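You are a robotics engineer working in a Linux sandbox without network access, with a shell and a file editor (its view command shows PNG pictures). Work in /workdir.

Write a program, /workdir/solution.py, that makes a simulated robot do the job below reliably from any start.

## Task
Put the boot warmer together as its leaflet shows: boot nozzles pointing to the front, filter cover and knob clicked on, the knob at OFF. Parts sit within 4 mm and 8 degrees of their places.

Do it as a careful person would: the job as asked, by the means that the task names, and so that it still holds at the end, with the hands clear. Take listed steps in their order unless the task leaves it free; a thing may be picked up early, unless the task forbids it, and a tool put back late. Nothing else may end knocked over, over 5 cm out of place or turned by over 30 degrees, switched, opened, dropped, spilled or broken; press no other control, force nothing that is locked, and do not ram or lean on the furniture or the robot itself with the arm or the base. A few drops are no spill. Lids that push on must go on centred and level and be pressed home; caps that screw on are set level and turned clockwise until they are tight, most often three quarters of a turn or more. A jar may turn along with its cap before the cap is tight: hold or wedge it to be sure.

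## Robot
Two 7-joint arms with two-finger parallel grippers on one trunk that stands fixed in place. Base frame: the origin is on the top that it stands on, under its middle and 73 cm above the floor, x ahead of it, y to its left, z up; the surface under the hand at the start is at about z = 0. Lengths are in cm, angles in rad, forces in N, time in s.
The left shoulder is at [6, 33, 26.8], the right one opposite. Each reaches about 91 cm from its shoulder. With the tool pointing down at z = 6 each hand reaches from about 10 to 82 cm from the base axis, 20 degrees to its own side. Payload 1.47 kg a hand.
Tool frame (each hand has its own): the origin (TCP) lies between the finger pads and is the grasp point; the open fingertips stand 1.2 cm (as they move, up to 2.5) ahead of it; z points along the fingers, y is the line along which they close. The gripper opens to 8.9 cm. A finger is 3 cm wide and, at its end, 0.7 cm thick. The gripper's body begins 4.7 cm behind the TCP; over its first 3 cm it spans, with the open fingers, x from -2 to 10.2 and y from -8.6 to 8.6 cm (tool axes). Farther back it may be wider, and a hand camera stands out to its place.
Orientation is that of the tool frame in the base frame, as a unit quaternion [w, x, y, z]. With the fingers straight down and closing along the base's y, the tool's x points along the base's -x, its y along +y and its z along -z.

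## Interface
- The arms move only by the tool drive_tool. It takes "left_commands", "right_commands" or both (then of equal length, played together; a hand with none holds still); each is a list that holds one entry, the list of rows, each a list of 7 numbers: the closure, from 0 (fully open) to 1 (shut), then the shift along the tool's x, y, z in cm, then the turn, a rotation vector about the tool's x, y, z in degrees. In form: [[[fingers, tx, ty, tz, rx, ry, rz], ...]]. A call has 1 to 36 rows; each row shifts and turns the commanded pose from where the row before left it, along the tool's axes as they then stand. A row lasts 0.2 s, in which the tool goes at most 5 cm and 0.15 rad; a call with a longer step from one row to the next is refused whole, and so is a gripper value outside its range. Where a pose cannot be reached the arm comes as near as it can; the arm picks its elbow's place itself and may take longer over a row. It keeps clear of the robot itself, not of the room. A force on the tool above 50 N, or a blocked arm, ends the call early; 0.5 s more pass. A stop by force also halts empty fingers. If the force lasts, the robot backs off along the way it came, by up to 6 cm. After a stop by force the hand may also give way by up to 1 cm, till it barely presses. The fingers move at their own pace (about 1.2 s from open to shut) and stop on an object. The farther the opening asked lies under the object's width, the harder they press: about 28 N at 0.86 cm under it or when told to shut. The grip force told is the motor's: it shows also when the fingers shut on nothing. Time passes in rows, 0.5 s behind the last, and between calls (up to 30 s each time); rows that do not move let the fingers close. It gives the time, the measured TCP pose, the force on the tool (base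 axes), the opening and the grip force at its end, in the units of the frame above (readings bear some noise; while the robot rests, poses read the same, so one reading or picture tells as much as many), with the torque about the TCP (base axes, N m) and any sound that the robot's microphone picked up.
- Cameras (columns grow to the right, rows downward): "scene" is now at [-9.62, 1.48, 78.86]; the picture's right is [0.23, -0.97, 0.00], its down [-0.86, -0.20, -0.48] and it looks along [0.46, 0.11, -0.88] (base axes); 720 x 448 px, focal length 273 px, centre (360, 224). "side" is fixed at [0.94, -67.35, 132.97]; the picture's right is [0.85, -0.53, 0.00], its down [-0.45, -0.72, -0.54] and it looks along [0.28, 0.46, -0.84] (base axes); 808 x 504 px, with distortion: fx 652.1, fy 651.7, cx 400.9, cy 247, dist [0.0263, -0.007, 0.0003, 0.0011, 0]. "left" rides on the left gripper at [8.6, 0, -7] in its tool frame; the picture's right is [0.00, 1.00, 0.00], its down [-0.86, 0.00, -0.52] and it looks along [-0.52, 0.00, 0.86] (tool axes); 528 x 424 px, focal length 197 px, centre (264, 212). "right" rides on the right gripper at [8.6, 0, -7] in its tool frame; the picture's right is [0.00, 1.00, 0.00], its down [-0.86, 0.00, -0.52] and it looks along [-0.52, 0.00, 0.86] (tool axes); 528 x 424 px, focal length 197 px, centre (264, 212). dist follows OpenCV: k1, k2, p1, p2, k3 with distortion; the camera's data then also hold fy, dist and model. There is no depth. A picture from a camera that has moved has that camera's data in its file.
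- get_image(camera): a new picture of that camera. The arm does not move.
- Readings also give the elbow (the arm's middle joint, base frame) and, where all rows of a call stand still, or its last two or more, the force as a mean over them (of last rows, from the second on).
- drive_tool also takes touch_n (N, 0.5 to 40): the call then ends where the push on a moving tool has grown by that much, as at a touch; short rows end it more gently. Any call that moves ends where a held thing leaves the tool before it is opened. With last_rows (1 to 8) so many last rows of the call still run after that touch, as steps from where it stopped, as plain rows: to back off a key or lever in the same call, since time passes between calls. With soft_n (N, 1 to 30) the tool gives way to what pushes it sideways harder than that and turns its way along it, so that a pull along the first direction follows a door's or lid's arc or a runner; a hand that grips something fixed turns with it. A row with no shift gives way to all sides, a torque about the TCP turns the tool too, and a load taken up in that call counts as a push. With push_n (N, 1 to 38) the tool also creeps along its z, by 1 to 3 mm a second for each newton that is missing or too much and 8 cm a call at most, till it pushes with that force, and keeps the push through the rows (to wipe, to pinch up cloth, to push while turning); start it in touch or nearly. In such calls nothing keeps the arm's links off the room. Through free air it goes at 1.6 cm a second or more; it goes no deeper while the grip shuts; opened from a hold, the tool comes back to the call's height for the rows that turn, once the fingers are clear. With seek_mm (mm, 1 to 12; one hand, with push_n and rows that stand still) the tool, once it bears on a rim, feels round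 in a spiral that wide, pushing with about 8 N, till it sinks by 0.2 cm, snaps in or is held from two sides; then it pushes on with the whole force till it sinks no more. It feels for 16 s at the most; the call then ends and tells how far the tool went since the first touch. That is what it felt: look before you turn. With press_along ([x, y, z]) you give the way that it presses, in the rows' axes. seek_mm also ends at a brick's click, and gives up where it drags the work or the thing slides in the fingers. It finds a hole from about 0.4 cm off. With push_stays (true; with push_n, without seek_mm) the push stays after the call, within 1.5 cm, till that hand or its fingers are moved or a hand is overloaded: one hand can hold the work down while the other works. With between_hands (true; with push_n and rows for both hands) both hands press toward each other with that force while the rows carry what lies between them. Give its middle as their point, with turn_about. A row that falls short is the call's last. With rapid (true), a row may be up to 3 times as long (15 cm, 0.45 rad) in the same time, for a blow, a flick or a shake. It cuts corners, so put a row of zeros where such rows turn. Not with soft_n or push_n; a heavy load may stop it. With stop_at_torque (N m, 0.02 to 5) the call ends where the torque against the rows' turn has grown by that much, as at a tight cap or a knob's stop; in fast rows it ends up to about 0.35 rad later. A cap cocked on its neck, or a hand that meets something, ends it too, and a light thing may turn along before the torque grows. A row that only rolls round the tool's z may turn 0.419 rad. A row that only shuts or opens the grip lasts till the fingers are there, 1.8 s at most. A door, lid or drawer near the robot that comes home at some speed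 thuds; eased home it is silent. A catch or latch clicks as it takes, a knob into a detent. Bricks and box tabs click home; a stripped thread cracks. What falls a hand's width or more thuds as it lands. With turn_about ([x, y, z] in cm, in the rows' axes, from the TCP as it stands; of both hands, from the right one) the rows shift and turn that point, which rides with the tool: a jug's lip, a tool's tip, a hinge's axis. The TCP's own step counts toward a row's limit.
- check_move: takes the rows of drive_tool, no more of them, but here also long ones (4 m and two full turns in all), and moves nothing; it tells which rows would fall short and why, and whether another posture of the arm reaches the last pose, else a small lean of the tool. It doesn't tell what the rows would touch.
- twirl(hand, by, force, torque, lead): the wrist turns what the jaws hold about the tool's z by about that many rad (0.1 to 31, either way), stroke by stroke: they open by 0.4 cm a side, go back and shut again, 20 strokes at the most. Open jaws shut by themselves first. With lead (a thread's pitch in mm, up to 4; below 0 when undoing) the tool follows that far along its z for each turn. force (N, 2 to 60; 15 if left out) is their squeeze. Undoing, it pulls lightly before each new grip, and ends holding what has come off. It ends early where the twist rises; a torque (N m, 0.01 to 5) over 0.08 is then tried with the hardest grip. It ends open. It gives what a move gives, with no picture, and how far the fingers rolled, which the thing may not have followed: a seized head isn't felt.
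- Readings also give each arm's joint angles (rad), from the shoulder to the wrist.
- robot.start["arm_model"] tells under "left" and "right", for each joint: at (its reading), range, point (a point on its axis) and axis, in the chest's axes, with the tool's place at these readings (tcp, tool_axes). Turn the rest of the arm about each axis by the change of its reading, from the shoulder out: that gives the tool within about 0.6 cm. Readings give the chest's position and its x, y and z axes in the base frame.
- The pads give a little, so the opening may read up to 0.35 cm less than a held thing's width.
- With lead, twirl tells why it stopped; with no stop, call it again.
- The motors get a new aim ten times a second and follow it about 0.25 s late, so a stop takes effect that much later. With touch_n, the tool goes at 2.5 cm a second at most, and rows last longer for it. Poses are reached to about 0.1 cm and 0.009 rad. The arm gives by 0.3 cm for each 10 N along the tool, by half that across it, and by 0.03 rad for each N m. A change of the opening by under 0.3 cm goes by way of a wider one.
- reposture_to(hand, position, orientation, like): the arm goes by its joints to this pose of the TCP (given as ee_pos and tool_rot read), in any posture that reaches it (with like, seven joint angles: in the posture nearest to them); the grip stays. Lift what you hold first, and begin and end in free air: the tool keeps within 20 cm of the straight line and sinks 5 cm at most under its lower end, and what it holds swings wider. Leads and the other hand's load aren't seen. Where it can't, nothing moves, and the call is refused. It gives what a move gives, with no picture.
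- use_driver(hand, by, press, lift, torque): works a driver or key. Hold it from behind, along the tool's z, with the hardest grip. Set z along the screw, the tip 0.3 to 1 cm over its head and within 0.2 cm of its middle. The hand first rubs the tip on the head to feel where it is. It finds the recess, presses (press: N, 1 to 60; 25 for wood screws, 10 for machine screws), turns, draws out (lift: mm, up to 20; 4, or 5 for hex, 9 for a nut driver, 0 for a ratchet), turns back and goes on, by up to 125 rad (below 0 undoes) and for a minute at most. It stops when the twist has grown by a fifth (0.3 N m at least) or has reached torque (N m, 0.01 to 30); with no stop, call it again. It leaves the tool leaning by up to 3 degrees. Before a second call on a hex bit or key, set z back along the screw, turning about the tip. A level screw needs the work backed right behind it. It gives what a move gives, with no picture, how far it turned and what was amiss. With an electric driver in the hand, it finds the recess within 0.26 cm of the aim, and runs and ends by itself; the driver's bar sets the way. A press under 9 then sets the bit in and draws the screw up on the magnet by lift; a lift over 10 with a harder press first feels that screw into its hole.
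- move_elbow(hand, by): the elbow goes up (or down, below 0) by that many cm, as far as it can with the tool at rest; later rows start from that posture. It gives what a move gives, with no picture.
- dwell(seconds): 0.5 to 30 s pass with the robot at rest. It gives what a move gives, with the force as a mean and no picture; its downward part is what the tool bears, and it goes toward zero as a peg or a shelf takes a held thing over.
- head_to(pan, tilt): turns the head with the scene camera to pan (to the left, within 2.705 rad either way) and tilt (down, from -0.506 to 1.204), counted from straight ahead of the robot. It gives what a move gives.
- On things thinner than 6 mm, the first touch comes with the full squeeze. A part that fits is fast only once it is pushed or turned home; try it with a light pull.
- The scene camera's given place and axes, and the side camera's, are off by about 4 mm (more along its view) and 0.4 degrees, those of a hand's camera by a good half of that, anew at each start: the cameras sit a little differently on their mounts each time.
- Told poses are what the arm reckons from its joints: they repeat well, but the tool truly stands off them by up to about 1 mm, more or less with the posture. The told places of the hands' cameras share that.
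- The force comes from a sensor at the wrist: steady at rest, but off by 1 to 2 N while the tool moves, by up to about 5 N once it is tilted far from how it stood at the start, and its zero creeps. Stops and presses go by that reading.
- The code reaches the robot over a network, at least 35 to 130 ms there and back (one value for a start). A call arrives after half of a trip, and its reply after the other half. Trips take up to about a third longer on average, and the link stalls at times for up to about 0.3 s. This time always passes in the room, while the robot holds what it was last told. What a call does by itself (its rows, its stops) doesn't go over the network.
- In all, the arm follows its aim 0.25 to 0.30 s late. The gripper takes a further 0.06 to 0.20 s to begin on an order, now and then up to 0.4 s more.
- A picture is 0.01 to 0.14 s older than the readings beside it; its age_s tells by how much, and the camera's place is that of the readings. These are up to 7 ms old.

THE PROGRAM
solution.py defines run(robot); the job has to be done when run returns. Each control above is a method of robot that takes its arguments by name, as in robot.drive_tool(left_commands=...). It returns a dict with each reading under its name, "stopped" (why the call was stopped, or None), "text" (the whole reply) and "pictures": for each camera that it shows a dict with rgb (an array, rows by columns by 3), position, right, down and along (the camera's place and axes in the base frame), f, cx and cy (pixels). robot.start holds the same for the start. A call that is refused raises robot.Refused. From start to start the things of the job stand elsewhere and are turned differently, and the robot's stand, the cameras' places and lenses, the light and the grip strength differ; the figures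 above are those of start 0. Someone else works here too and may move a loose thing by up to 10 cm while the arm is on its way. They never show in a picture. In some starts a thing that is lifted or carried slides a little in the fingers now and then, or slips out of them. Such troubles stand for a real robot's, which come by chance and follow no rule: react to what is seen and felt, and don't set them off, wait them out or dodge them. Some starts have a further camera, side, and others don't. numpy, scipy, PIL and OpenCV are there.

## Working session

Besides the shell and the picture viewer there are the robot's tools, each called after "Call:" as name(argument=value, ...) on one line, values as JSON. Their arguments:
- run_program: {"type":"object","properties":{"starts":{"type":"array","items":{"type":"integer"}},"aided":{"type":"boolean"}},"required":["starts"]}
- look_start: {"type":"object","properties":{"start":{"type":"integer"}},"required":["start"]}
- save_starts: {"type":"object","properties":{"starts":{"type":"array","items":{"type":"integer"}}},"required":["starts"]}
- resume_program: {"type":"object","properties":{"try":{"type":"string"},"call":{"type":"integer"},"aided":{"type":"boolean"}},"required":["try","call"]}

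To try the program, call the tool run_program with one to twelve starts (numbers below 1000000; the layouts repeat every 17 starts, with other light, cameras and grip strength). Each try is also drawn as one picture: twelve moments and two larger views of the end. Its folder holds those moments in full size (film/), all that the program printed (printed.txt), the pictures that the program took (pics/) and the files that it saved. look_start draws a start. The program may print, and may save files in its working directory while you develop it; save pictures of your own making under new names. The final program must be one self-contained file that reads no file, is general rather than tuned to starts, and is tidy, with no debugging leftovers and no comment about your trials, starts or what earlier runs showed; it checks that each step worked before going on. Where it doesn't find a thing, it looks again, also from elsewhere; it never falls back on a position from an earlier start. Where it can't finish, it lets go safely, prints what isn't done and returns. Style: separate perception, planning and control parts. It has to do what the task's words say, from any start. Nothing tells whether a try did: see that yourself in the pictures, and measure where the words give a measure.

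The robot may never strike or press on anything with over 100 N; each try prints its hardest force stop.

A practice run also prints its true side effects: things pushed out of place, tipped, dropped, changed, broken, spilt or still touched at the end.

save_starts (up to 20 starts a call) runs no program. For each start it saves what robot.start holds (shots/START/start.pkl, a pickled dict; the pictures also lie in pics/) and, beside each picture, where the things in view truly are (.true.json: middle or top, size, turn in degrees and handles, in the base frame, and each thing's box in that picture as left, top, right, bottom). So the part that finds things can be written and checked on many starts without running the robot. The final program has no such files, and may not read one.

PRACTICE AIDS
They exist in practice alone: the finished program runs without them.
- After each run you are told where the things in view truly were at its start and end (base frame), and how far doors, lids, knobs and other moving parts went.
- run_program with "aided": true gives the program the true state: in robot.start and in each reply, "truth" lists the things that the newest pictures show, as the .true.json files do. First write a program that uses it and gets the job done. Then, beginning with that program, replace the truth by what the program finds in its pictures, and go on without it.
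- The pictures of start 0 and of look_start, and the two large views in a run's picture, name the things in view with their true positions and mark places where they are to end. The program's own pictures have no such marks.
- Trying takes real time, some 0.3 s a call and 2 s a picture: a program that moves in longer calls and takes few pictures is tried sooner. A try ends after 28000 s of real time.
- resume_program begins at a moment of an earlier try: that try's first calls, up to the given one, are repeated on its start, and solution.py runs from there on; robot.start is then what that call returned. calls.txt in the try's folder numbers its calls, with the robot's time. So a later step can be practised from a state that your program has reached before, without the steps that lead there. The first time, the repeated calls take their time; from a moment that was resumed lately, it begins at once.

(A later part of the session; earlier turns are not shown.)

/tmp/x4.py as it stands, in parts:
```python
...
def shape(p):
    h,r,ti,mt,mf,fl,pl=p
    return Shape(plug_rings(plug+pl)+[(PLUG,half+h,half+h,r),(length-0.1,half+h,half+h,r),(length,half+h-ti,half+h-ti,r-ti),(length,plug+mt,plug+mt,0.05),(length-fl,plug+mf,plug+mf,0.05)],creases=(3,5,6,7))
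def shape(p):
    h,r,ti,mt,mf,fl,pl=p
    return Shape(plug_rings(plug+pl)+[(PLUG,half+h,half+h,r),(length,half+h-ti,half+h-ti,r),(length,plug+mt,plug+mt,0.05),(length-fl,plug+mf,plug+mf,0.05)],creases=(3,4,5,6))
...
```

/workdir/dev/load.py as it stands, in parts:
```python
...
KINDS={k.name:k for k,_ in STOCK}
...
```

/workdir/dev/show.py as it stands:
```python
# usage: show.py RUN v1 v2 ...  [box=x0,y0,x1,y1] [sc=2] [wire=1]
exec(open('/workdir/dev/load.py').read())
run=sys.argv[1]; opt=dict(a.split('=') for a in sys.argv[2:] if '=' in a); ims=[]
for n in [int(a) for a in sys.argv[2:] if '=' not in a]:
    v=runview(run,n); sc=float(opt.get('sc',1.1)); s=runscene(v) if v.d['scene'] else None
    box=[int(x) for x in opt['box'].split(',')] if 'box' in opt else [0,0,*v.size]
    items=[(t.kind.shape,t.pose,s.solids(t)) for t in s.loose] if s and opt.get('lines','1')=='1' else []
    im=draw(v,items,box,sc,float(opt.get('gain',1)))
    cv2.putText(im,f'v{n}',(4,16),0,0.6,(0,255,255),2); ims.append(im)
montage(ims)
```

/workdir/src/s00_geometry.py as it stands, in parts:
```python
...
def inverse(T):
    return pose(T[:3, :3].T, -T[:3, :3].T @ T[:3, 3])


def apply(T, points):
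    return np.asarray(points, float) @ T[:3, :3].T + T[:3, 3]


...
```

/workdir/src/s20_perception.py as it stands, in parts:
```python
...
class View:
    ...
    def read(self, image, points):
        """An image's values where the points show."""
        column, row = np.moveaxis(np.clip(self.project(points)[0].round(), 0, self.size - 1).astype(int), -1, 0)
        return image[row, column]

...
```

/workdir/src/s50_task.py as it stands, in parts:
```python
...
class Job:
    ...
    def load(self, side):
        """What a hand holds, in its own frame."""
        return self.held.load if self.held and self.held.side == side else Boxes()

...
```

```bash
cd /workdir && echo "--62"; sed -n 46,72p runs/018_start62/log.txt | cut -c1-200; echo "--53"; sed -n 63,92p runs/018_start53/log.txt | cut -c1-200; echo "--58"; sed -n 64,100p runs/018_start58/log.txt | cut -c1-200
```

```text
--62
  inserted 0
  base v27 q 0.82 n 383 at [34.31  2.01  1.21] -0.03 [[34.4, 2.0, 5.3]]
  standing filter cover v27 q 0.84 n 132 moved [ 0.   -0.05  0.  ] [-0.3 -0.1  0.1] err [-0.08 -0.02  0.01] yaw 0/0 tilt 0.3/0
  misfit filter cover 0.11
PLAN knob #91 1s: right timer knob [ 29.5 -40.1   2.2] cost 4.2 w 3.1 slant 0/0 pt [-0.3 -1.1  1.3] goal [33.8 -3.2  8.2] back False
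  polish timer knob v28 at [ 29.5 -40.1   2.2] q 0.51 n 39 moved [0.04 1.32] err [-0.08  0.06 -0.05] yaw -98/262 tilt 0.0/0
  polish timer knob v28,29 at [ 29.5 -40.2   2.2] q 0.54 n 113 moved [0.03 0.2 ] err [-0.06  0.05 -0.05] yaw -98/262 tilt 0.0/0
    #99 t177 r touch_n=6 [ 28.66 -39.78   6.11] F [0.6 0.  1.4] gap 4.44  TOUCH
RECOVER #99 the fingers met something by the timer knob [ 29.54 -40.15   2.15]
INSPECT [ 29.54 -40.15   2.15]
  base v30,31,32 q 0.67 n 501 at [34.36  2.08  1.22] -0.17 []
  polish drip trough v30,31,32 at [ 18.9 -41.    2.1] q 0.66 n 865 moved [0.12 1.29] err [-0.1   0.06  0.  ] yaw 146/-34 tilt 7.9/8
  polish boot nozzle v30,31,32 at [ 37.9 -36.9   4.7] q 0.71 n 327 moved [0.05 0.46] err [-0.09  0.06  0.02] yaw -0/0 tilt 0.0/0
  polish timer knob v30,31,32 at [ 29.5 -40.1   2.1] q 0.61 n 114 moved [0.02 0.09] err [-0.07  0.06 -0.05] yaw -98/262 tilt 0.0/0
  polish boot tube v30,31,32 at [ 32.2 -45.3   5.4] q 0.65 n 439 moved [0.21 1.03] err [-0.07  0.09 -0.01] yaw 4/94 tilt 0.1/0
PLAN knob #107 14s: DETOUR right boot tube [ 32.2 -45.3   5.4] cost 5.5 w 4.2 slant 15/15 pt [0.  0.  8.4] goal [ 51.7 -50.    0. ] back False
  polish boot tube v33 at [ 32.2 -45.4   5.4] q 0.67 n 150 moved [0.06 0.64] err [-0.11  0.05 -0.  ] yaw 4/94 tilt 0.0/0
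  polish boot tube v33,34 at [ 32.2 -45.4   5.4] q 0.73 n 339 moved [0.01 0.1 ] err [-0.12  0.05  0.  ] yaw 4/94 tilt 0.1/0
    #113 t209 r touch_n=6 [ 32.62 -45.35  10.14] F [ 1.1 -0.5  0.1] gap 5.62  
  grip gap 4.14 F [ 0.8 -0.6  0.6]
  held boot tube v35 q 0.71 n 195 in tool [ 0.03 -0.03  0.  ] [-0.   0.2  0. ] err [-0.11  0.07  0.04] yaw 0/90 tilt 0.2/0
    #121 t221 r touch_n=4 [ 52.15 -50.07  10.89] F [ 0.8 -0.4 -0.2] gap 4.14  
    #122 t223 r touch_n=3 [ 52.15 -50.11  10.12] F [ 0.9 -0.4  0.3] gap 4.14  TOUCH
  polish boot tube v36 at [ 51.7 -50.    5.4] q 0.63 n 151 moved [0.04 0.09] err [-0.03  0.06  0.  ] yaw -0/90 tilt 0.0/0
PLAN knob #125 1s: right timer knob [ 29.5 -40.1   2.1] cost 2.3 w 3.1 slant 0/0 pt [0.  0.  1.1] goal [33.9 -3.1  8.2] back False
  polish timer knob v37 at [ 29.5 -40.1   2.1] q 0.55 n 36 moved [0.06 0.19] err [-0.13  0.06 -0.05] yaw -98/262 tilt 0.0/0
  polish timer knob v37,38 at [ 29.5 -40.2   2.1] q 0.47 n 91 moved [0.06 0.8 ] err [-0.12  0.01 -0.05] yaw -97/262 tilt 0.0/0
--53
  base v31 q 0.79 n 623 at [34.43  2.14  1.23] 0.07 [[34.4, 2.0, 5.3]]
  standing timer knob v31 q 0.48 n 42 moved [ 0.01 -0.01  0.  ] [ 0.  -0.1 -0.9] err [ 0.04  0.12 -0.02] yaw -1/-1 tilt 0.2/0
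  misfit knob 0.12
PLAN drip trough #111 19s: right drip trough [ 26.7 -25.2   2.4] cost 5.3 w 4.4 slant 0/0 pt [0.  6.5 1.8] goal [27.6  2.1  7.2] back False
  polish drip trough v32 at [ 26.7 -25.2   2.4] q 0.57 n 295 moved [0.05 0.04] err [0.04 0.1  0.  ] yaw 0/0 tilt 0.0/0
  polish drip trough v32,33 at [ 26.7 -25.2   2.4] q 0.40 n 657 moved [0.   0.09] err [ 0.93  6.4  -0.  ] yaw -0/0 tilt 0.0/0
    #118 t220 r touch_n=6 [ 26.77 -18.71   4.74] F [-0.3  0.1 -0.1] gap 5.8  
  grip gap 0.0 F [-0.3 -0.1  0.3]
RECOVER #120 the grip on the drip trough failed [ 26.73 -25.2    2.4 ]
INSPECT [ 26.73 -25.2    2.4 ]
  base v34,35,36 q 0.74 n 578 at [34.42  2.15  1.26] 0.12 [[34.4, 2.0, 5.3]]
  polish drip trough v34,35,36 at [ 26.  -25.2   2.4] q 0.27 n 967 moved [0.76 1.26] err [0.17 6.38 0.  ] yaw -1/0 tilt 0.0/0
  polish glove tube v34,35,36 at [ 19.5 -23.8   4.8] q 0.59 n 300 moved [0.05 0.45] err [0.  0.1 0. ] yaw 7/188 tilt 0.1/0
  polish drip trough v34,35,36 at [ 25.8 -31.5   2.4] q 0.68 n 917 moved [0.03 0.6 ] err [-0.    0.09 -0.  ] yaw 0/0 tilt 0.1/0
  find_parts v34,35,36 8s thorough False wanted 1 left []
PLAN drip trough #128 22s: right drip trough [ 25.8 -31.5   2.4] cost 5.3 w 4.4 slant 30/30 pt [ 0.  -0.9  2.6] goal [27.6  2.1  7.3] back False
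  polish drip trough v37 at [ 25.8 -31.5   2.4] q 0.65 n 337 moved [0.03 0.21] err [-0.02  0.12 -0.01] yaw 0/0 tilt 0.1/0
  polish drip trough v37,38 at [ 25.8 -31.4   2.4] q 0.62 n 832 moved [0.06 0.16] err [-0.03  0.17  0.01] yaw 0/0 tilt 0.1/0
    #135 t260 r touch_n=6 [ 25.77 -31.46   5.28] F [ 0.4 -0.8  0. ] gap 5.8  
  grip gap 4.4 F [ 0.3 -0.9  0.5]
  held drip trough v39 q 0.56 n 662 in tool [-0.03 -0.   -0.01] [ 0.2 -0.6 -0. ] err [ 0.02  0.1  -0.03] yaw 0/1 tilt 0.5/0
  base v39 q 0.84 n 144 at [34.4   2.17  1.25] -0.01 [[34.4, 2.0, 5.3]]
  insert: home [27.61  2.13 11.32]
    #143 t274 r touch_n=5 [27.59  2.17 13.05] F [ 0.2 -0.7 -0.4] gap 4.4  
    #144 t276 r touch_n=5 [27.66  2.16 11.77] F [-0.3 -1.   0.6] gap 4.4  TOUCH
    #145 t278 r touch_n=10 [27.65  2.21 11.76] F [ 0.1 -1.1  0.7] gap 4.4  TOUCH
    #146 t282 r push_n=10 seek_mm=4 [27.66  2.02 11.27] F [ 0.4 -0.8 -0.4] gap 4.4 [-0.01, -0.13, -0.5] SANK
    #147 t284 r touch_n=10 [27.68  2.04 11.27] F [ 0.2 -1.   0.8] gap 4.4  TOUCH
  inserted -0.048269896618782226
  base v40 q 0.86 n 324 at [34.39  2.15  1.2 ] 0.10 [[34.4, 2.0, 5.3]]
--58
  base v32 q 0.87 n 511 at [34.37  2.08  1.18] 0.20 [[34.4, 2.0, 5.3]]
  standing timer knob v32 q 0.54 n 36 moved [-0.02 -0.01  0.  ] [-0.  0. -1.] err [-0.03  0.07 -0.07] yaw -1/-1 tilt 0.1/0
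  misfit knob 0.13
PLAN drip trough #112 1s: right drip trough [ 22.3 -25.    2.4] cost 4.7 w 4.4 slant 30/30 pt [0.  0.9 2.6] goal [27.6  2.1  7.2] back False
  polish drip trough v33 at [ 23.4 -26.7   2.3] q 0.49 n 392 moved [2.02 4.55] err [ 1.12 -1.67 -0.12] yaw 35/35 tilt 4.6/0
RECOVER #116 the drip trough isn't as it was [ 22.3  -24.99   2.4 ]
INSPECT [ 22.3  -24.99   2.4 ]
  base v34,35,36 q 0.73 n 443 at [34.32  2.13  1.18] 0.18 [[34.4, 2.0, 5.3]]
  polish drip trough v34,35,36 at [ 22.3 -25.    2.3] q 0.68 n 862 moved [0.1 0.5] err [-0.02  0.05 -0.08] yaw 35/35 tilt 0.5/0
PLAN drip trough #123 12s: right drip trough [ 22.3 -25.    2.3] cost 5.8 w 4.4 slant 30/30 pt [0.  0.9 2.6] goal [27.5  2.1  7.2] back False
  polish drip trough v37 at [ 22.2 -24.9   2.5] q 0.82 n 364 moved [0.15 4.69] err [-0.1   0.07  0.05] yaw 35/35 tilt 4.4/0
  polish drip trough v37,38 at [ 22.2 -24.9   2.4] q 0.80 n 888 moved [0.14 4.65] err [-0.11  0.09  0.03] yaw 35/35 tilt 4.4/0
    #130 t223 r touch_n=6 [ 22.35 -24.96   5.18] F [-0.9 -0.1  1.2] gap 5.76  
  grip gap 4.4 F [-1.2 -0.5  1.5]
    #133 t228 r  [ 22.26 -24.89   9.72] F [-1.4 -0.2  1.3] gap 0.0  stopped in row 5 (right hand): the held thing left the tool; the commanded pose is now the measured one
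RECOVER #133 the drip trough didn't come up [ 22.27 -24.92   2.35]
INSPECT [ 22.27 -24.92   2.35]
  base v39,40,41 q 0.74 n 465 at [34.33  2.11  1.19] 0.14 [[34.4, 2.0, 5.3]]
  polish drip trough v39,40,41 at [ 22.2 -24.8   2.4] q 0.66 n 865 moved [0.47 0.62] err [-0.05  0.06 -0.02] yaw 35/35 tilt 0.1/0
  find_parts v39,40,41 4s thorough False wanted 1 left []
PLAN drip trough #142 7s: right drip trough [ 22.2 -24.8   2.4] cost 5.8 w 4.4 slant 30/30 pt [0.  0.9 2.6] goal [27.5  2.1  7.2] back False
  polish drip trough v42 at [ 22.2 -24.9   2.3] q 0.77 n 360 moved [0.14 3.94] err [-0.1  -0.03 -0.12] yaw 35/35 tilt 3.9/0
  polish drip trough v42,43 at [ 22.2 -24.9   2.3] q 0.76 n 889 moved [0.05 1.91] err [-0.11  0.03 -0.11] yaw 35/35 tilt 3.5/0
    #149 t258 r touch_n=6 [ 22.39 -24.76   5.27] F [-1.2 -0.6  1.2] gap 5.76  
  grip gap 4.44 F [-1.2 -0.4  1.6]
  held drip trough v44 q 0.81 n 422 in tool [ 0.04  0.04 -0.19] [-3.9 -0.1 -2.1] err [-0.07 -0.03  0.12] yaw 0/0 tilt 4.3/4
  base v44 q 0.89 n 253 at [34.43  2.05  1.19] 0.22 [[34.4, 2.0, 5.3]]
  held drip trough v45 q 0.76 n 427 in tool [0.07 0.01 0.09] [ 0.5 -0.4  0.3] err [ 0.03 -0.    0.12] yaw 0/0 tilt 0.8/1
  base v45 q 0.89 n 277 at [34.41  2.09  1.19] 0.22 [[34.4, 2.0, 5.3]]
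  insert: home [27.75  1.99 11.14]
    #159 t272 r touch_n=5 [27.77  2.03 12.84] F [-1.1 -0.5  0.6] gap 4.44  
    #160 t275 r touch_n=5 [27.71  2.06 11.25] F [-1.2  0.4  2.2] gap 4.44  TOUCH
    #161 t276 r touch_n=10 [27.74  2.05 11.25] F [-1.4  0.2  2.2] gap 4.44  TOUCH
  inserted 0.11153368320358936
  base v46 q 0.90 n 342 at [34.36  2.06  1.18] 0.18 [[34.4, 2.0, 5.3]]
  standing drip trough v46 q 0.92 n 251 moved [ 0.    0.03 -0.01] [-0.2 -0.4 -0.1] err [-0.03  0.07 -0.03] yaw 0/0 tilt 0.4/0
  misfit drip trough 0.08
```

```bash
cd /workdir && echo "--57"; sed -n 128,190p runs/018_start57/log.txt | cut -c1-220; grep -c seek_mm runs/018_start*/log.txt
```

```text
--57
INSPECT [10.89 20.8   2.08]
  base v48,49,50 q 0.73 n 237 at [34.3   1.91  1.19] -0.16 [[34.4, 2.0, 5.3]]
  polish boot tube v48,49,50 at [10.9 20.7  2.1] q 0.65 n 252 moved [0.1  0.52] err [-0.08  0.01 -0.03] yaw -147/-78 tilt 90.0/90
PLAN right upper boot tube #199 3s: DRAG left boot tube [10.9 20.7  2.1] cost 0.6 w 0 slant 45/45 pt [3.6 0.6 5.6] goal [16.9 17.9  2.1] back False
  polish boot tube v51 at [10.9 20.8  2.1] q 0.72 n 116 moved [0.07 0.26] err [-0.07  0.07 -0.03] yaw -148/-78 tilt 90.1/90
RECOVER #205 the boot tube isn't as it was [10.93 20.77  2.07]
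INSPECT [10.93 20.77  2.07]
  base v53,54,55 q 0.74 n 241 at [34.36  1.91  1.18] -0.07 [[34.4, 2.0, 5.3]]
  polish boot tube v53,54,55 at [10.9 20.7  5.4] q 0.12 n 416 moved [ 3.33 90.1 ] err [ 7.99 -0.08  3.3 ] yaw 8/-76 tilt 0.0/90
  polish boot tube v53,54,55 at [ 2.9 20.8  2.1] q 0.60 n 228 moved [0.05 1.79] err [-0.03  0.03 -0.03] yaw 153/-76 tilt 90.0/90
  find_parts v53,54,55 2s thorough False wanted 1 left []
PLAN right upper boot tube #213 92s: DETOUR left boot tube [ 2.9 20.8  2.1] cost 8.3 w 4.2 slant 30/30 pt [0.  0.  9.3] goal [13.8 21.5  2.1] back False
INSPECT [ 2.87 20.83  2.07]
  base v56,57,58 q 0.55 n 326 at [34.38  1.9   1.16] 0.04 [[34.4, 2.0, 5.3]]
  polish boot tube v56,57,58 at [ 2.9 20.8  2.1] q 0.58 n 256 moved [0.07 0.41] err [ 0.   -0.03 -0.03] yaw -121/-76 tilt 90.0/90
PLAN right upper boot tube #225 47s: DETOUR left boot tube [ 2.9 20.8  2.1] cost 8.3 w 4.2 slant 30/30 pt [0.  0.  9.3] goal [13.8 21.5  2.1] back False
  polish boot tube v59 at [ 3.  20.8  2.1] q 0.49 n 148 moved [0.05 0.85] err [ 0.05 -0.03 -0.03] yaw 10/-76 tilt 90.0/90
  polish boot tube v59,60 at [ 2.9 20.8  2.1] q 0.56 n 336 moved [0.03 0.5 ] err [ 0.03 -0.02 -0.03] yaw -175/-76 tilt 90.1/90
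    #235 t456 l touch_n=6 [-1.66 19.53  3.62] F [-0.6  0.5  0.3] gap 5.64  
  grip gap 4.16 F [-0.5  0.6  0.6]
  held boot tube v61 q 0.70 n 219 in tool [ 0.03  0.04 -0.07] [-0.3 -0.2 -0.2] err [-0.02  0.    0.05] yaw 7/-15 tilt 90.0/90
    #244 t470 l touch_n=4 [13.84 11.41  4.34] F [-0.2  0.4  0.1] gap 4.16  
    #245 t472 l touch_n=3 [13.86 11.38  3.64] F [-0.1  0.3  0.5] gap 4.16  TOUCH
  polish boot tube v62 at [13.8 16.2  2.1] q 0.51 n 148 moved [0.13 0.06] err [-0.08  0.12 -0.03] yaw -97/0 tilt 90.1/90
PLAN right upper boot tube #248 3s: right boot tube [13.8 16.2  2.1] cost 3.3 w 4.2 slant 45/45 pt [0.  0.  8.4] goal [41.  -3.3 14.6] back False
INSPECT [13.82 16.22  2.07]
  base v63,64,65 q 0.63 n 401 at [34.37  1.95  1.17] -0.21 [[34.4, 2.0, 5.3]]
  polish boot tube v63,64,65 at [13.8 16.2  2.1] q 0.60 n 343 moved [0.07 0.27] err [-0.07  0.05 -0.03] yaw -172/0 tilt 90.0/90
PLAN right upper boot tube #256 5s: right boot tube [13.8 16.2  2.1] cost 3.4 w 4.2 slant 45/45 pt [0.  0.  8.4] goal [41.  -3.3 14.6] back False
  polish boot tube v66 at [13.7 16.2  2.1] q 0.60 n 137 moved [0.11 0.17] err [-0.15  0.13 -0.03] yaw 124/0 tilt 90.0/90
  polish boot tube v66,67 at [13.7 16.1  2.1] q 0.68 n 310 moved [0.09 0.1 ] err [-0.16  0.04 -0.03] yaw -147/0 tilt 90.0/90
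    #270 t510 r touch_n=6 [13.77 11.94  3.26] F [0.  0.1 1.3] gap 5.56  
  grip gap 4.16 F [0.  0.2 1.5]
    REFUSED reposture_to it found no way there; nothing moved {'hand': 'right', 'position': [41.53352462626692, -4.692602826557646, 38.261911438788886], 'orientation': [0.43542812524762436, 0.1875888314932106, 0.80997884
    REFUSED reposture_to it found no way there; nothing moved {'hand': 'right', 'position': [39.71149186885766, -3.2730228796197234, 29.412734689806342], 'orientation': [0.38246543072060335, 0.001705753267156721, 0.92396
    drift r [-0.91 -1.07  1.12  2.01 -2.27 -0.93  0.07] planned [ 0.95 -0.4   0.    2.46 -0.93  0.8  -1.62]
  held boot tube v68 q 0.81 n 149 in tool [ 0.11  0.   -0.12] [-0.6 -2.2  0.3] err [-0.16  0.04 -0.03] yaw -180/90 tilt 2.3/0
  base v68 q 0.85 n 73 at [34.29  2.11  1.18] -0.14 [[34.4, 2.0, 5.3]]
  standing boot tube v68 q 0.74 n 172 moved [-0.11  0.08  0.01] [0.2 2.  0.4] err [-0.15  0.01 -0.03] yaw 90/180 tilt 2.0/0
    REFUSED reposture_to it found no way there; nothing moved {'hand': 'right', 'position': [36.877901856950814, 4.837268014173844, 62.68315871806965], 'orientation': [0.6674926523543642, -0.0419384747411141, 0.671827385
    REFUSED reposture_to it found no way there; nothing moved {'hand': 'right', 'position': [40.118397338564364, -3.16428480373669, 34.443591057294505], 'orientation': [0.3648522151992199, -0.0021610261186482444, 0.93104
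    drift r [-0.99 -1.09  1.12  1.97 -2.22 -1.    0.02] planned [ 0.93 -0.38  0.    2.43 -0.87  0.81 -1.68]
  held boot tube v69 q 0.84 n 153 in tool [ 0.28  0.   -0.06] [ 0.1  2.7 -0.5] err [-0.19  0.03  0.03] yaw -180/90 tilt 2.7/5
  base v69 q 0.85 n 77 at [34.29  2.12  1.17] -0.24 [[34.4, 2.0, 5.3]]
  standing boot tube v69 q 0.71 n 157 moved [-0.09  0.1   0.01] [ 0.2 -0.   0.5] err [-0.14  0.02 -0.03] yaw 90/180 tilt 0.2/0
    REFUSED reposture_to it found no way there; nothing moved {'hand': 'right', 'position': [35.16761183404498, 4.472220607324083, 70.66658643818118], 'orientation': [0.7091461892159707, -0.05980026979315034, 0.620369721
    REFUSED reposture_to it found no way there; nothing moved {'hand': 'right', 'position': [39.98175831454929, -3.181709216882652, 39.55339513242208], 'orientation': [0.38671036854150764, 0.0009620414350818304, 0.922196
  held boot tube v70,71 q 0.67 n 231 in tool [-0.02 -0.05  0.02] [0.8 0.3 0.8] err [-0.17  0.03  0.04] yaw 179/90 tilt 0.3/2
  base v70,71 q 0.66 n 144 at [34.31  2.08  1.15] -0.16 [[34.4, 2.0, 5.3]]
  standing boot tube v70,71 q 0.66 n 280 moved [-0.05  0.04 -0.01] [-0.2 -0.3  0.2] err [-0.09 -0.04 -0.05] yaw 90/180 tilt 0.4/0
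  insert: home [39.95 -3.17 24.35]
    #294 t556 r touch_n=5 [39.95 -3.22 27.26] F [-0.4 -0.3  0.2] gap 4.16  
    #295 t560 r touch_n=5 [39.94 -3.16 24.43] F [-0.2 -0.8  0.9] gap 4.16  TOUCH
    #296 t562 r touch_n=10 [39.9  -3.14 24.42] F [ 0.1 -0.6  1.4] gap 4.16  TOUCH
  inserted 0.06958926356474393
  base v72 q 0.89 n 190 at [34.28  2.05  1.16] -0.16 [[34.4, 2.0, 5.3]]
  standing boot tube v72 q 0.67 n 120 moved [ 0.09 -0.08  0.01] [0.2 0.2 0.2] err [-0.11  0.02 -0.03] yaw -180/90 tilt 0.3/0
  misfit right upper boot tube 0.06
PLAN left boot nozzle #299 3s: right boot nozzle [ 37.8 -37.    4.7] cost 0.8 w 4.6 slant 0/0 pt [0.1 0.  4.7] goal [40.9  7.2 23.2] back False
  polish boot nozzle v73 at [ 37.9 -36.9   4.7] q 0.72 n 121 moved [0.04 0.09] err [-0.12  0.05 -0.  ] yaw -0/0 tilt 0.0/0
  polish boot nozzle v73,74 at [ 37.9 -36.9   4.7] q 0.72 n 279 moved [0.02 0.17] err [-0.13  0.05  0.01] yaw -0/0 tilt 0.1/0
    #306 t578 r touch_n=6 [ 39.9  -37.     7.63] F [-0.1  0.3  0.5] gap 6.01  
  grip gap 4.6 F [-0.3  0.3  0.3]
runs/018_start51/log.txt:2
runs/018_start52/log.txt:3
runs/018_start53/log.txt:2
runs/018_start54/log.txt:3
runs/018_start55/log.txt:2
runs/018_start56/log.txt:1
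runs/018_start57/log.txt:1
runs/018_start58/log.txt:2
runs/018_start59/log.txt:0
runs/018_start60/log.txt:2
runs/018_start62/log.txt:0
runs/018_start66/log.txt:3
```

```bash
cd /workdir && sed -n '/^def fingertip/,$p' src/s10_models.py; cat dev/load.py | head -60
```

```text
def fingertip(gap):
    """How far the fingertips stand ahead of the TCP; the fingers swing on links 5.5 cm long."""
    return np.sqrt(5.5 ** 2 - (gap / 2 - 0.9) ** 2) - 3.0


def finger_boxes(gap):
    tip, g = fingertip(gap), gap / 2
    steps = [(1.6, 0.75, 0.7, 0), (1.6, 1.25, 3.6, 0.7), (1.5, 2.4, 5.0, 3.6), (1.5, 3.7, 7.0, 5.0)]
    return Boxes.spanning(*[(-half, half, s * g, s * (g + thick), tip - a, tip - b)
                            for s in (1, -1) for half, thick, a, b in steps])


def palm_boxes(gap):
    wide = max(gap / 2 + 3.9, 5.0)
    return (Boxes.spanning((-1.5, 1.5, -wide, wide, -9.5, -4.7), (-2.1, 2.1, -5.4, 5.4, -7.7, -4.7),
                           (-3.2, 3.2, -5, 5, -11, -7.7), (-3.9, 3.9, -4.3, 4.3, -15, -11))
            + Boxes.spanning((-1.5, 1.5, -1.5, 1.5, -3.3, -0.1)).at(CAMERA_MOUNT)
            + Boxes.spanning((-0.6, 0.6, -0.6, 0.6, 0, 9)).at(shift(9, 0, -9) @ turn(Y, -135)))


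def hand_boxes(gap):
    return finger_boxes(gap) + palm_boxes(gap)

import pickle,sys,json,glob,time,os
_SRC=sorted(glob.glob('/workdir/src/s*.py'))
for _f in _SRC: exec(compile(open(_f).read(),_f,'exec'))
np.set_printoptions(precision=2,suppress=True,linewidth=200)
def start(s): return pickle.load(open(f'/workdir/shots/{s}/start.pkl','rb'))
def survey(s): return pickle.load(open(f'/workdir/data/survey{s}.pkl','rb'))
KINDS={k.name:k for k,_ in STOCK}
def upright_truth(truth):
    out=[]
    for t in truth:
        k=KINDS.get(t['name'])
        if k and t['tilt']==0:
            T=turn(Z,t['yaw']+90); T[:3,3]=np.array(t['centre'])-T[:3,:3]@k.shape.middle; out.append((k,T))
    return out
def base_y(truth): return [t['centre'][1] for t in truth if t['name']=='boot warmer base'][0]
def views_of(d):
    chest=pose(None,(0.01,0.01,26.8)); arms={h:Arm(d['arm_model'][h],chest) for h in HANDS}; cams={h:Camera() for h in HANDS}; out=[]
    for sh in d['shots']:
        B=Boxes()
        for h,(T,q,g) in sh['state'].items():
            B=B+(arms[h].boxes(q)[5:]+hand_boxes(g).grown(0.1)[:12].at(T) if h==sh['hand'] else arms[h].boxes(q)+hand_boxes(g).at(T))
        v=View(sh['pic'],cams[sh['hand']],sh['state'][sh['hand']][0],B); v.tag=sh['tag']; v.hand=sh['hand']; out.append(v)
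    return out,cams
def draw(view,items,box=None,sc=3,gain=1.,pad=8):
    im=cv2.resize(np.clip(view.rgb[:,:,::-1]*gain,0,255).astype(np.uint8),None,fx=sc,fy=sc,interpolation=cv2.INTER_CUBIC); pts=[]
    for shape,T,occ in items:
        P,uv,n,ty=outline(shape,T,view,occ)
        for u,k in zip(uv,ty):
            cv2.circle(im,tuple(int(round(v*4)) for v in (u+0.5)*sc-0.5),4,[(0,255,0),(255,0,255),(0,255,255)][k],-1,cv2.LINE_AA,2); pts.append(u)
    if box is None and pts:
        pts=np.array(pts); box=[*np.maximum(pts.min(0)-pad,0),*(pts.max(0)+pad)]
    if box is not None:
        x0,y0,x1,y1=[int(v*sc) for v in box]; im=im[y0:y1,x0:x1]
    return im
def wire(im,v,B,sc,col=(0,255,0)):
    for c in B.corners():
        uv,z=v.project(c)
        if z.min()<1: continue
        for i in range(8):
            for b in(1,2,4):
                if not i&b: cv2.line(im,tuple(int(x) for x in (uv[i]+.5)*sc),tuple(int(x) for x in (uv[i|b]+.5)*sc),col,1,cv2.LINE_AA)
def montage(ims,out='/tmp/m.png',W=1800):
    rows=[];cur=[];w=0
    for i in ims:
        i=i[:,:W]
        if w+i.shape[1]>W: rows.append(cur);cur=[];w=0
        cur.append(i); w+=i.shape[1]
    rows.append(cur); R=[]
    for r in rows:
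        H=max(i.shape[0] for i in r); x=np.hstack([cv2.copyMakeBorder(i,0,H-i.shape[0],0,0,0) for i in r]); R.append(cv2.copyMakeBorder(x,0,2,0,W-x.shape[1],0))
    cv2.imwrite(out,np.vstack(R))
def calibrated(s):
    d=survey(s); V,cams=views_of(d); c=pickle.load(open('/workdir/data/calib.pkl','rb'))[s]
    for h in HANDS: cams[h].correction,cams[h].table=c['cams'][h]
    return d,V,cams,c['base'],c['board']
def scene_of(s):
    d,V,cams,base,board=calibrated(s); l,tp,th,cp,ch=pickle.load(open('/workdir/data/scenes.pkl','rb'))[s]
    return d,V,Scene(base,board,l,Boxes(tp,th),Boxes(cp,ch))
def full_scene(s):
    P,base,board,leaflet,t,c=pickle.load(open(f'/workdir/data/parts{s}.pkl','rb'))
```

```bash
cd /workdir && sed -n 60,120p dev/load.py; cat > /tmp/t1.py <<'E'
exec(open('/workdir/dev/load.py').read())
import pickle
d=pickle.load(open('/workdir/runs/018_start62/v029.pkl','rb'))
T=d['tool'].copy(); print(T); T[:3,3]=[28.66,-39.78,6.11]
for n,P in d['scene']['loose']:
    k=KINDS[n]; m=apply(P,k.shape.middle)
    if np.linalg.norm(m[:2]-T[:2,3])<18:
        top=apply(P,[0,0,k.shape.vertices[:,2].max()])
        print(n,m,'top in tool',apply(inverse(T),top))
print(d['gap'])
E
python /tmp/t1.py
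```

```text
    P,base,board,leaflet,t,c=pickle.load(open(f'/workdir/data/parts{s}.pkl','rb'))
    return Scene(base,board,leaflet,Boxes(*t),Boxes(*c),[Thing(KINDS[n],T) for n,T in P])
def arms_of(s):
    st=start(s); return {h:Arm(st['arm_model'][h],pose(np.array(st['chest axes']).T,st['chest position'])) for h in HANDS}
NAMED={p.name:p for p in PLACES}
def runview(run,n):
    d=pickle.load(open(f'/workdir/runs/{run}/v{n:03d}.pkl','rb'))
    R=d['told'][:3,:3]
    pic=dict(right=R[:,0],down=R[:,1],along=R[:,2],position=d['told'][:3,3],rgb=cv2.imdecode(d['png'],1)[:,:,::-1].copy(),f=d['focal'],cx=d['centre'][0]+.5,cy=d['centre'][1]+.5)
    v=View(pic,Camera(*d['cam']),d['tool'],Boxes(*d['robot'])); v.d=d; v.n=n
    return v
def runscene(v):
    s=v.d['scene']
    return Scene(s['base'],s['board'],s['leaflet'],Boxes(*s['table']),Boxes(*s['clutter']),[Thing(KINDS[n],T) for n,T in s['loose']],{NAMED[n]:T for n,T in s['fitted']})
def survey_views(run,count=20):
    V=[runview(run,n) for n in range(count)]; cams={}
    for v in V[::-1]: v.camera=cams.setdefault(v.d['side'],Camera(pose(),v.camera.table))
    return V,cams
[[  0.92  -0.39   0.    28.48]
 [ -0.39  -0.92   0.   -39.71]
 [  0.    -0.    -1.     7.36]
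 [  0.     0.     0.     1.  ]]
drip trough [ 18.85 -41.07   2.  ] top in tool [-8.69  5.03  2.87]
boot nozzle [ 37.87 -36.93   4.73] top in tool [ 9.14 -6.94 -2.07]
boot tube [ 25.19 -24.25   6.61] top in tool [ -9.18 -13.    -5.89]
timer knob [ 29.52 -40.14   2.15] top in tool [0.92 0.01 3.01]
boot tube [ 32.04 -45.22   5.41] top in tool [ 5.23  3.7  -4.69]
4.44
```

```bash
cd /workdir && sed -n '95,103p' runs/018_start62/calls.txt | cut -c1-300; python dev/show.py 018_start62 28 29 30 sc=1 2>&1 | tail -3; grep -n "BOOT_TUBE =" -A8 src/s10_models.py
```

```text
95 172.3 s drive_tool
96 172.4 s get_image
97 174.2 s drive_tool
98 174.2 s get_image
99 176.7 s drive_tool
100 178.6 s drive_tool
101 179.8 s drive_tool
102 182.1 s reposture_to
103 182.2 s get_image
75:BOOT_TUBE = tube("boot tube", "grey", 2.1, 1.69, 10.8)
76-GLOVE_TUBE = tube("glove tube", "teal", 1.5, 1.1, 9.6)
77-PADDLE = Kind(
78-    "glove paddle", "teal",
79-    Shape(plug_rings(1.1) + [(PLUG, 1.5, 1.5, 0.3), (2.75, 1.5, 1.5, 0.3), (4.8, 0.9, 2.6, 0.85),
80-                             (8.0, 0.9, 2.6, 0.85), (9.0, 0.8, 2.1, 0.75), (9.5, 0.52, 1.07, 0.45)],
81-          creases=(3,), steps=4,
82-          patches=[p for s in (1, -1) for p in row_of(4, 0.8, Z, (s * 0.91, 0, 6.4), (0, s * 1.4, 0), (0, 0, 0.16))]),
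83-    Boxes.spanning((-0.9, 0.9, -2.6, 2.6, 4.2, 8.7), (-0.8, 0.8, -1.8, 1.8, 8.7, 9.5),
```

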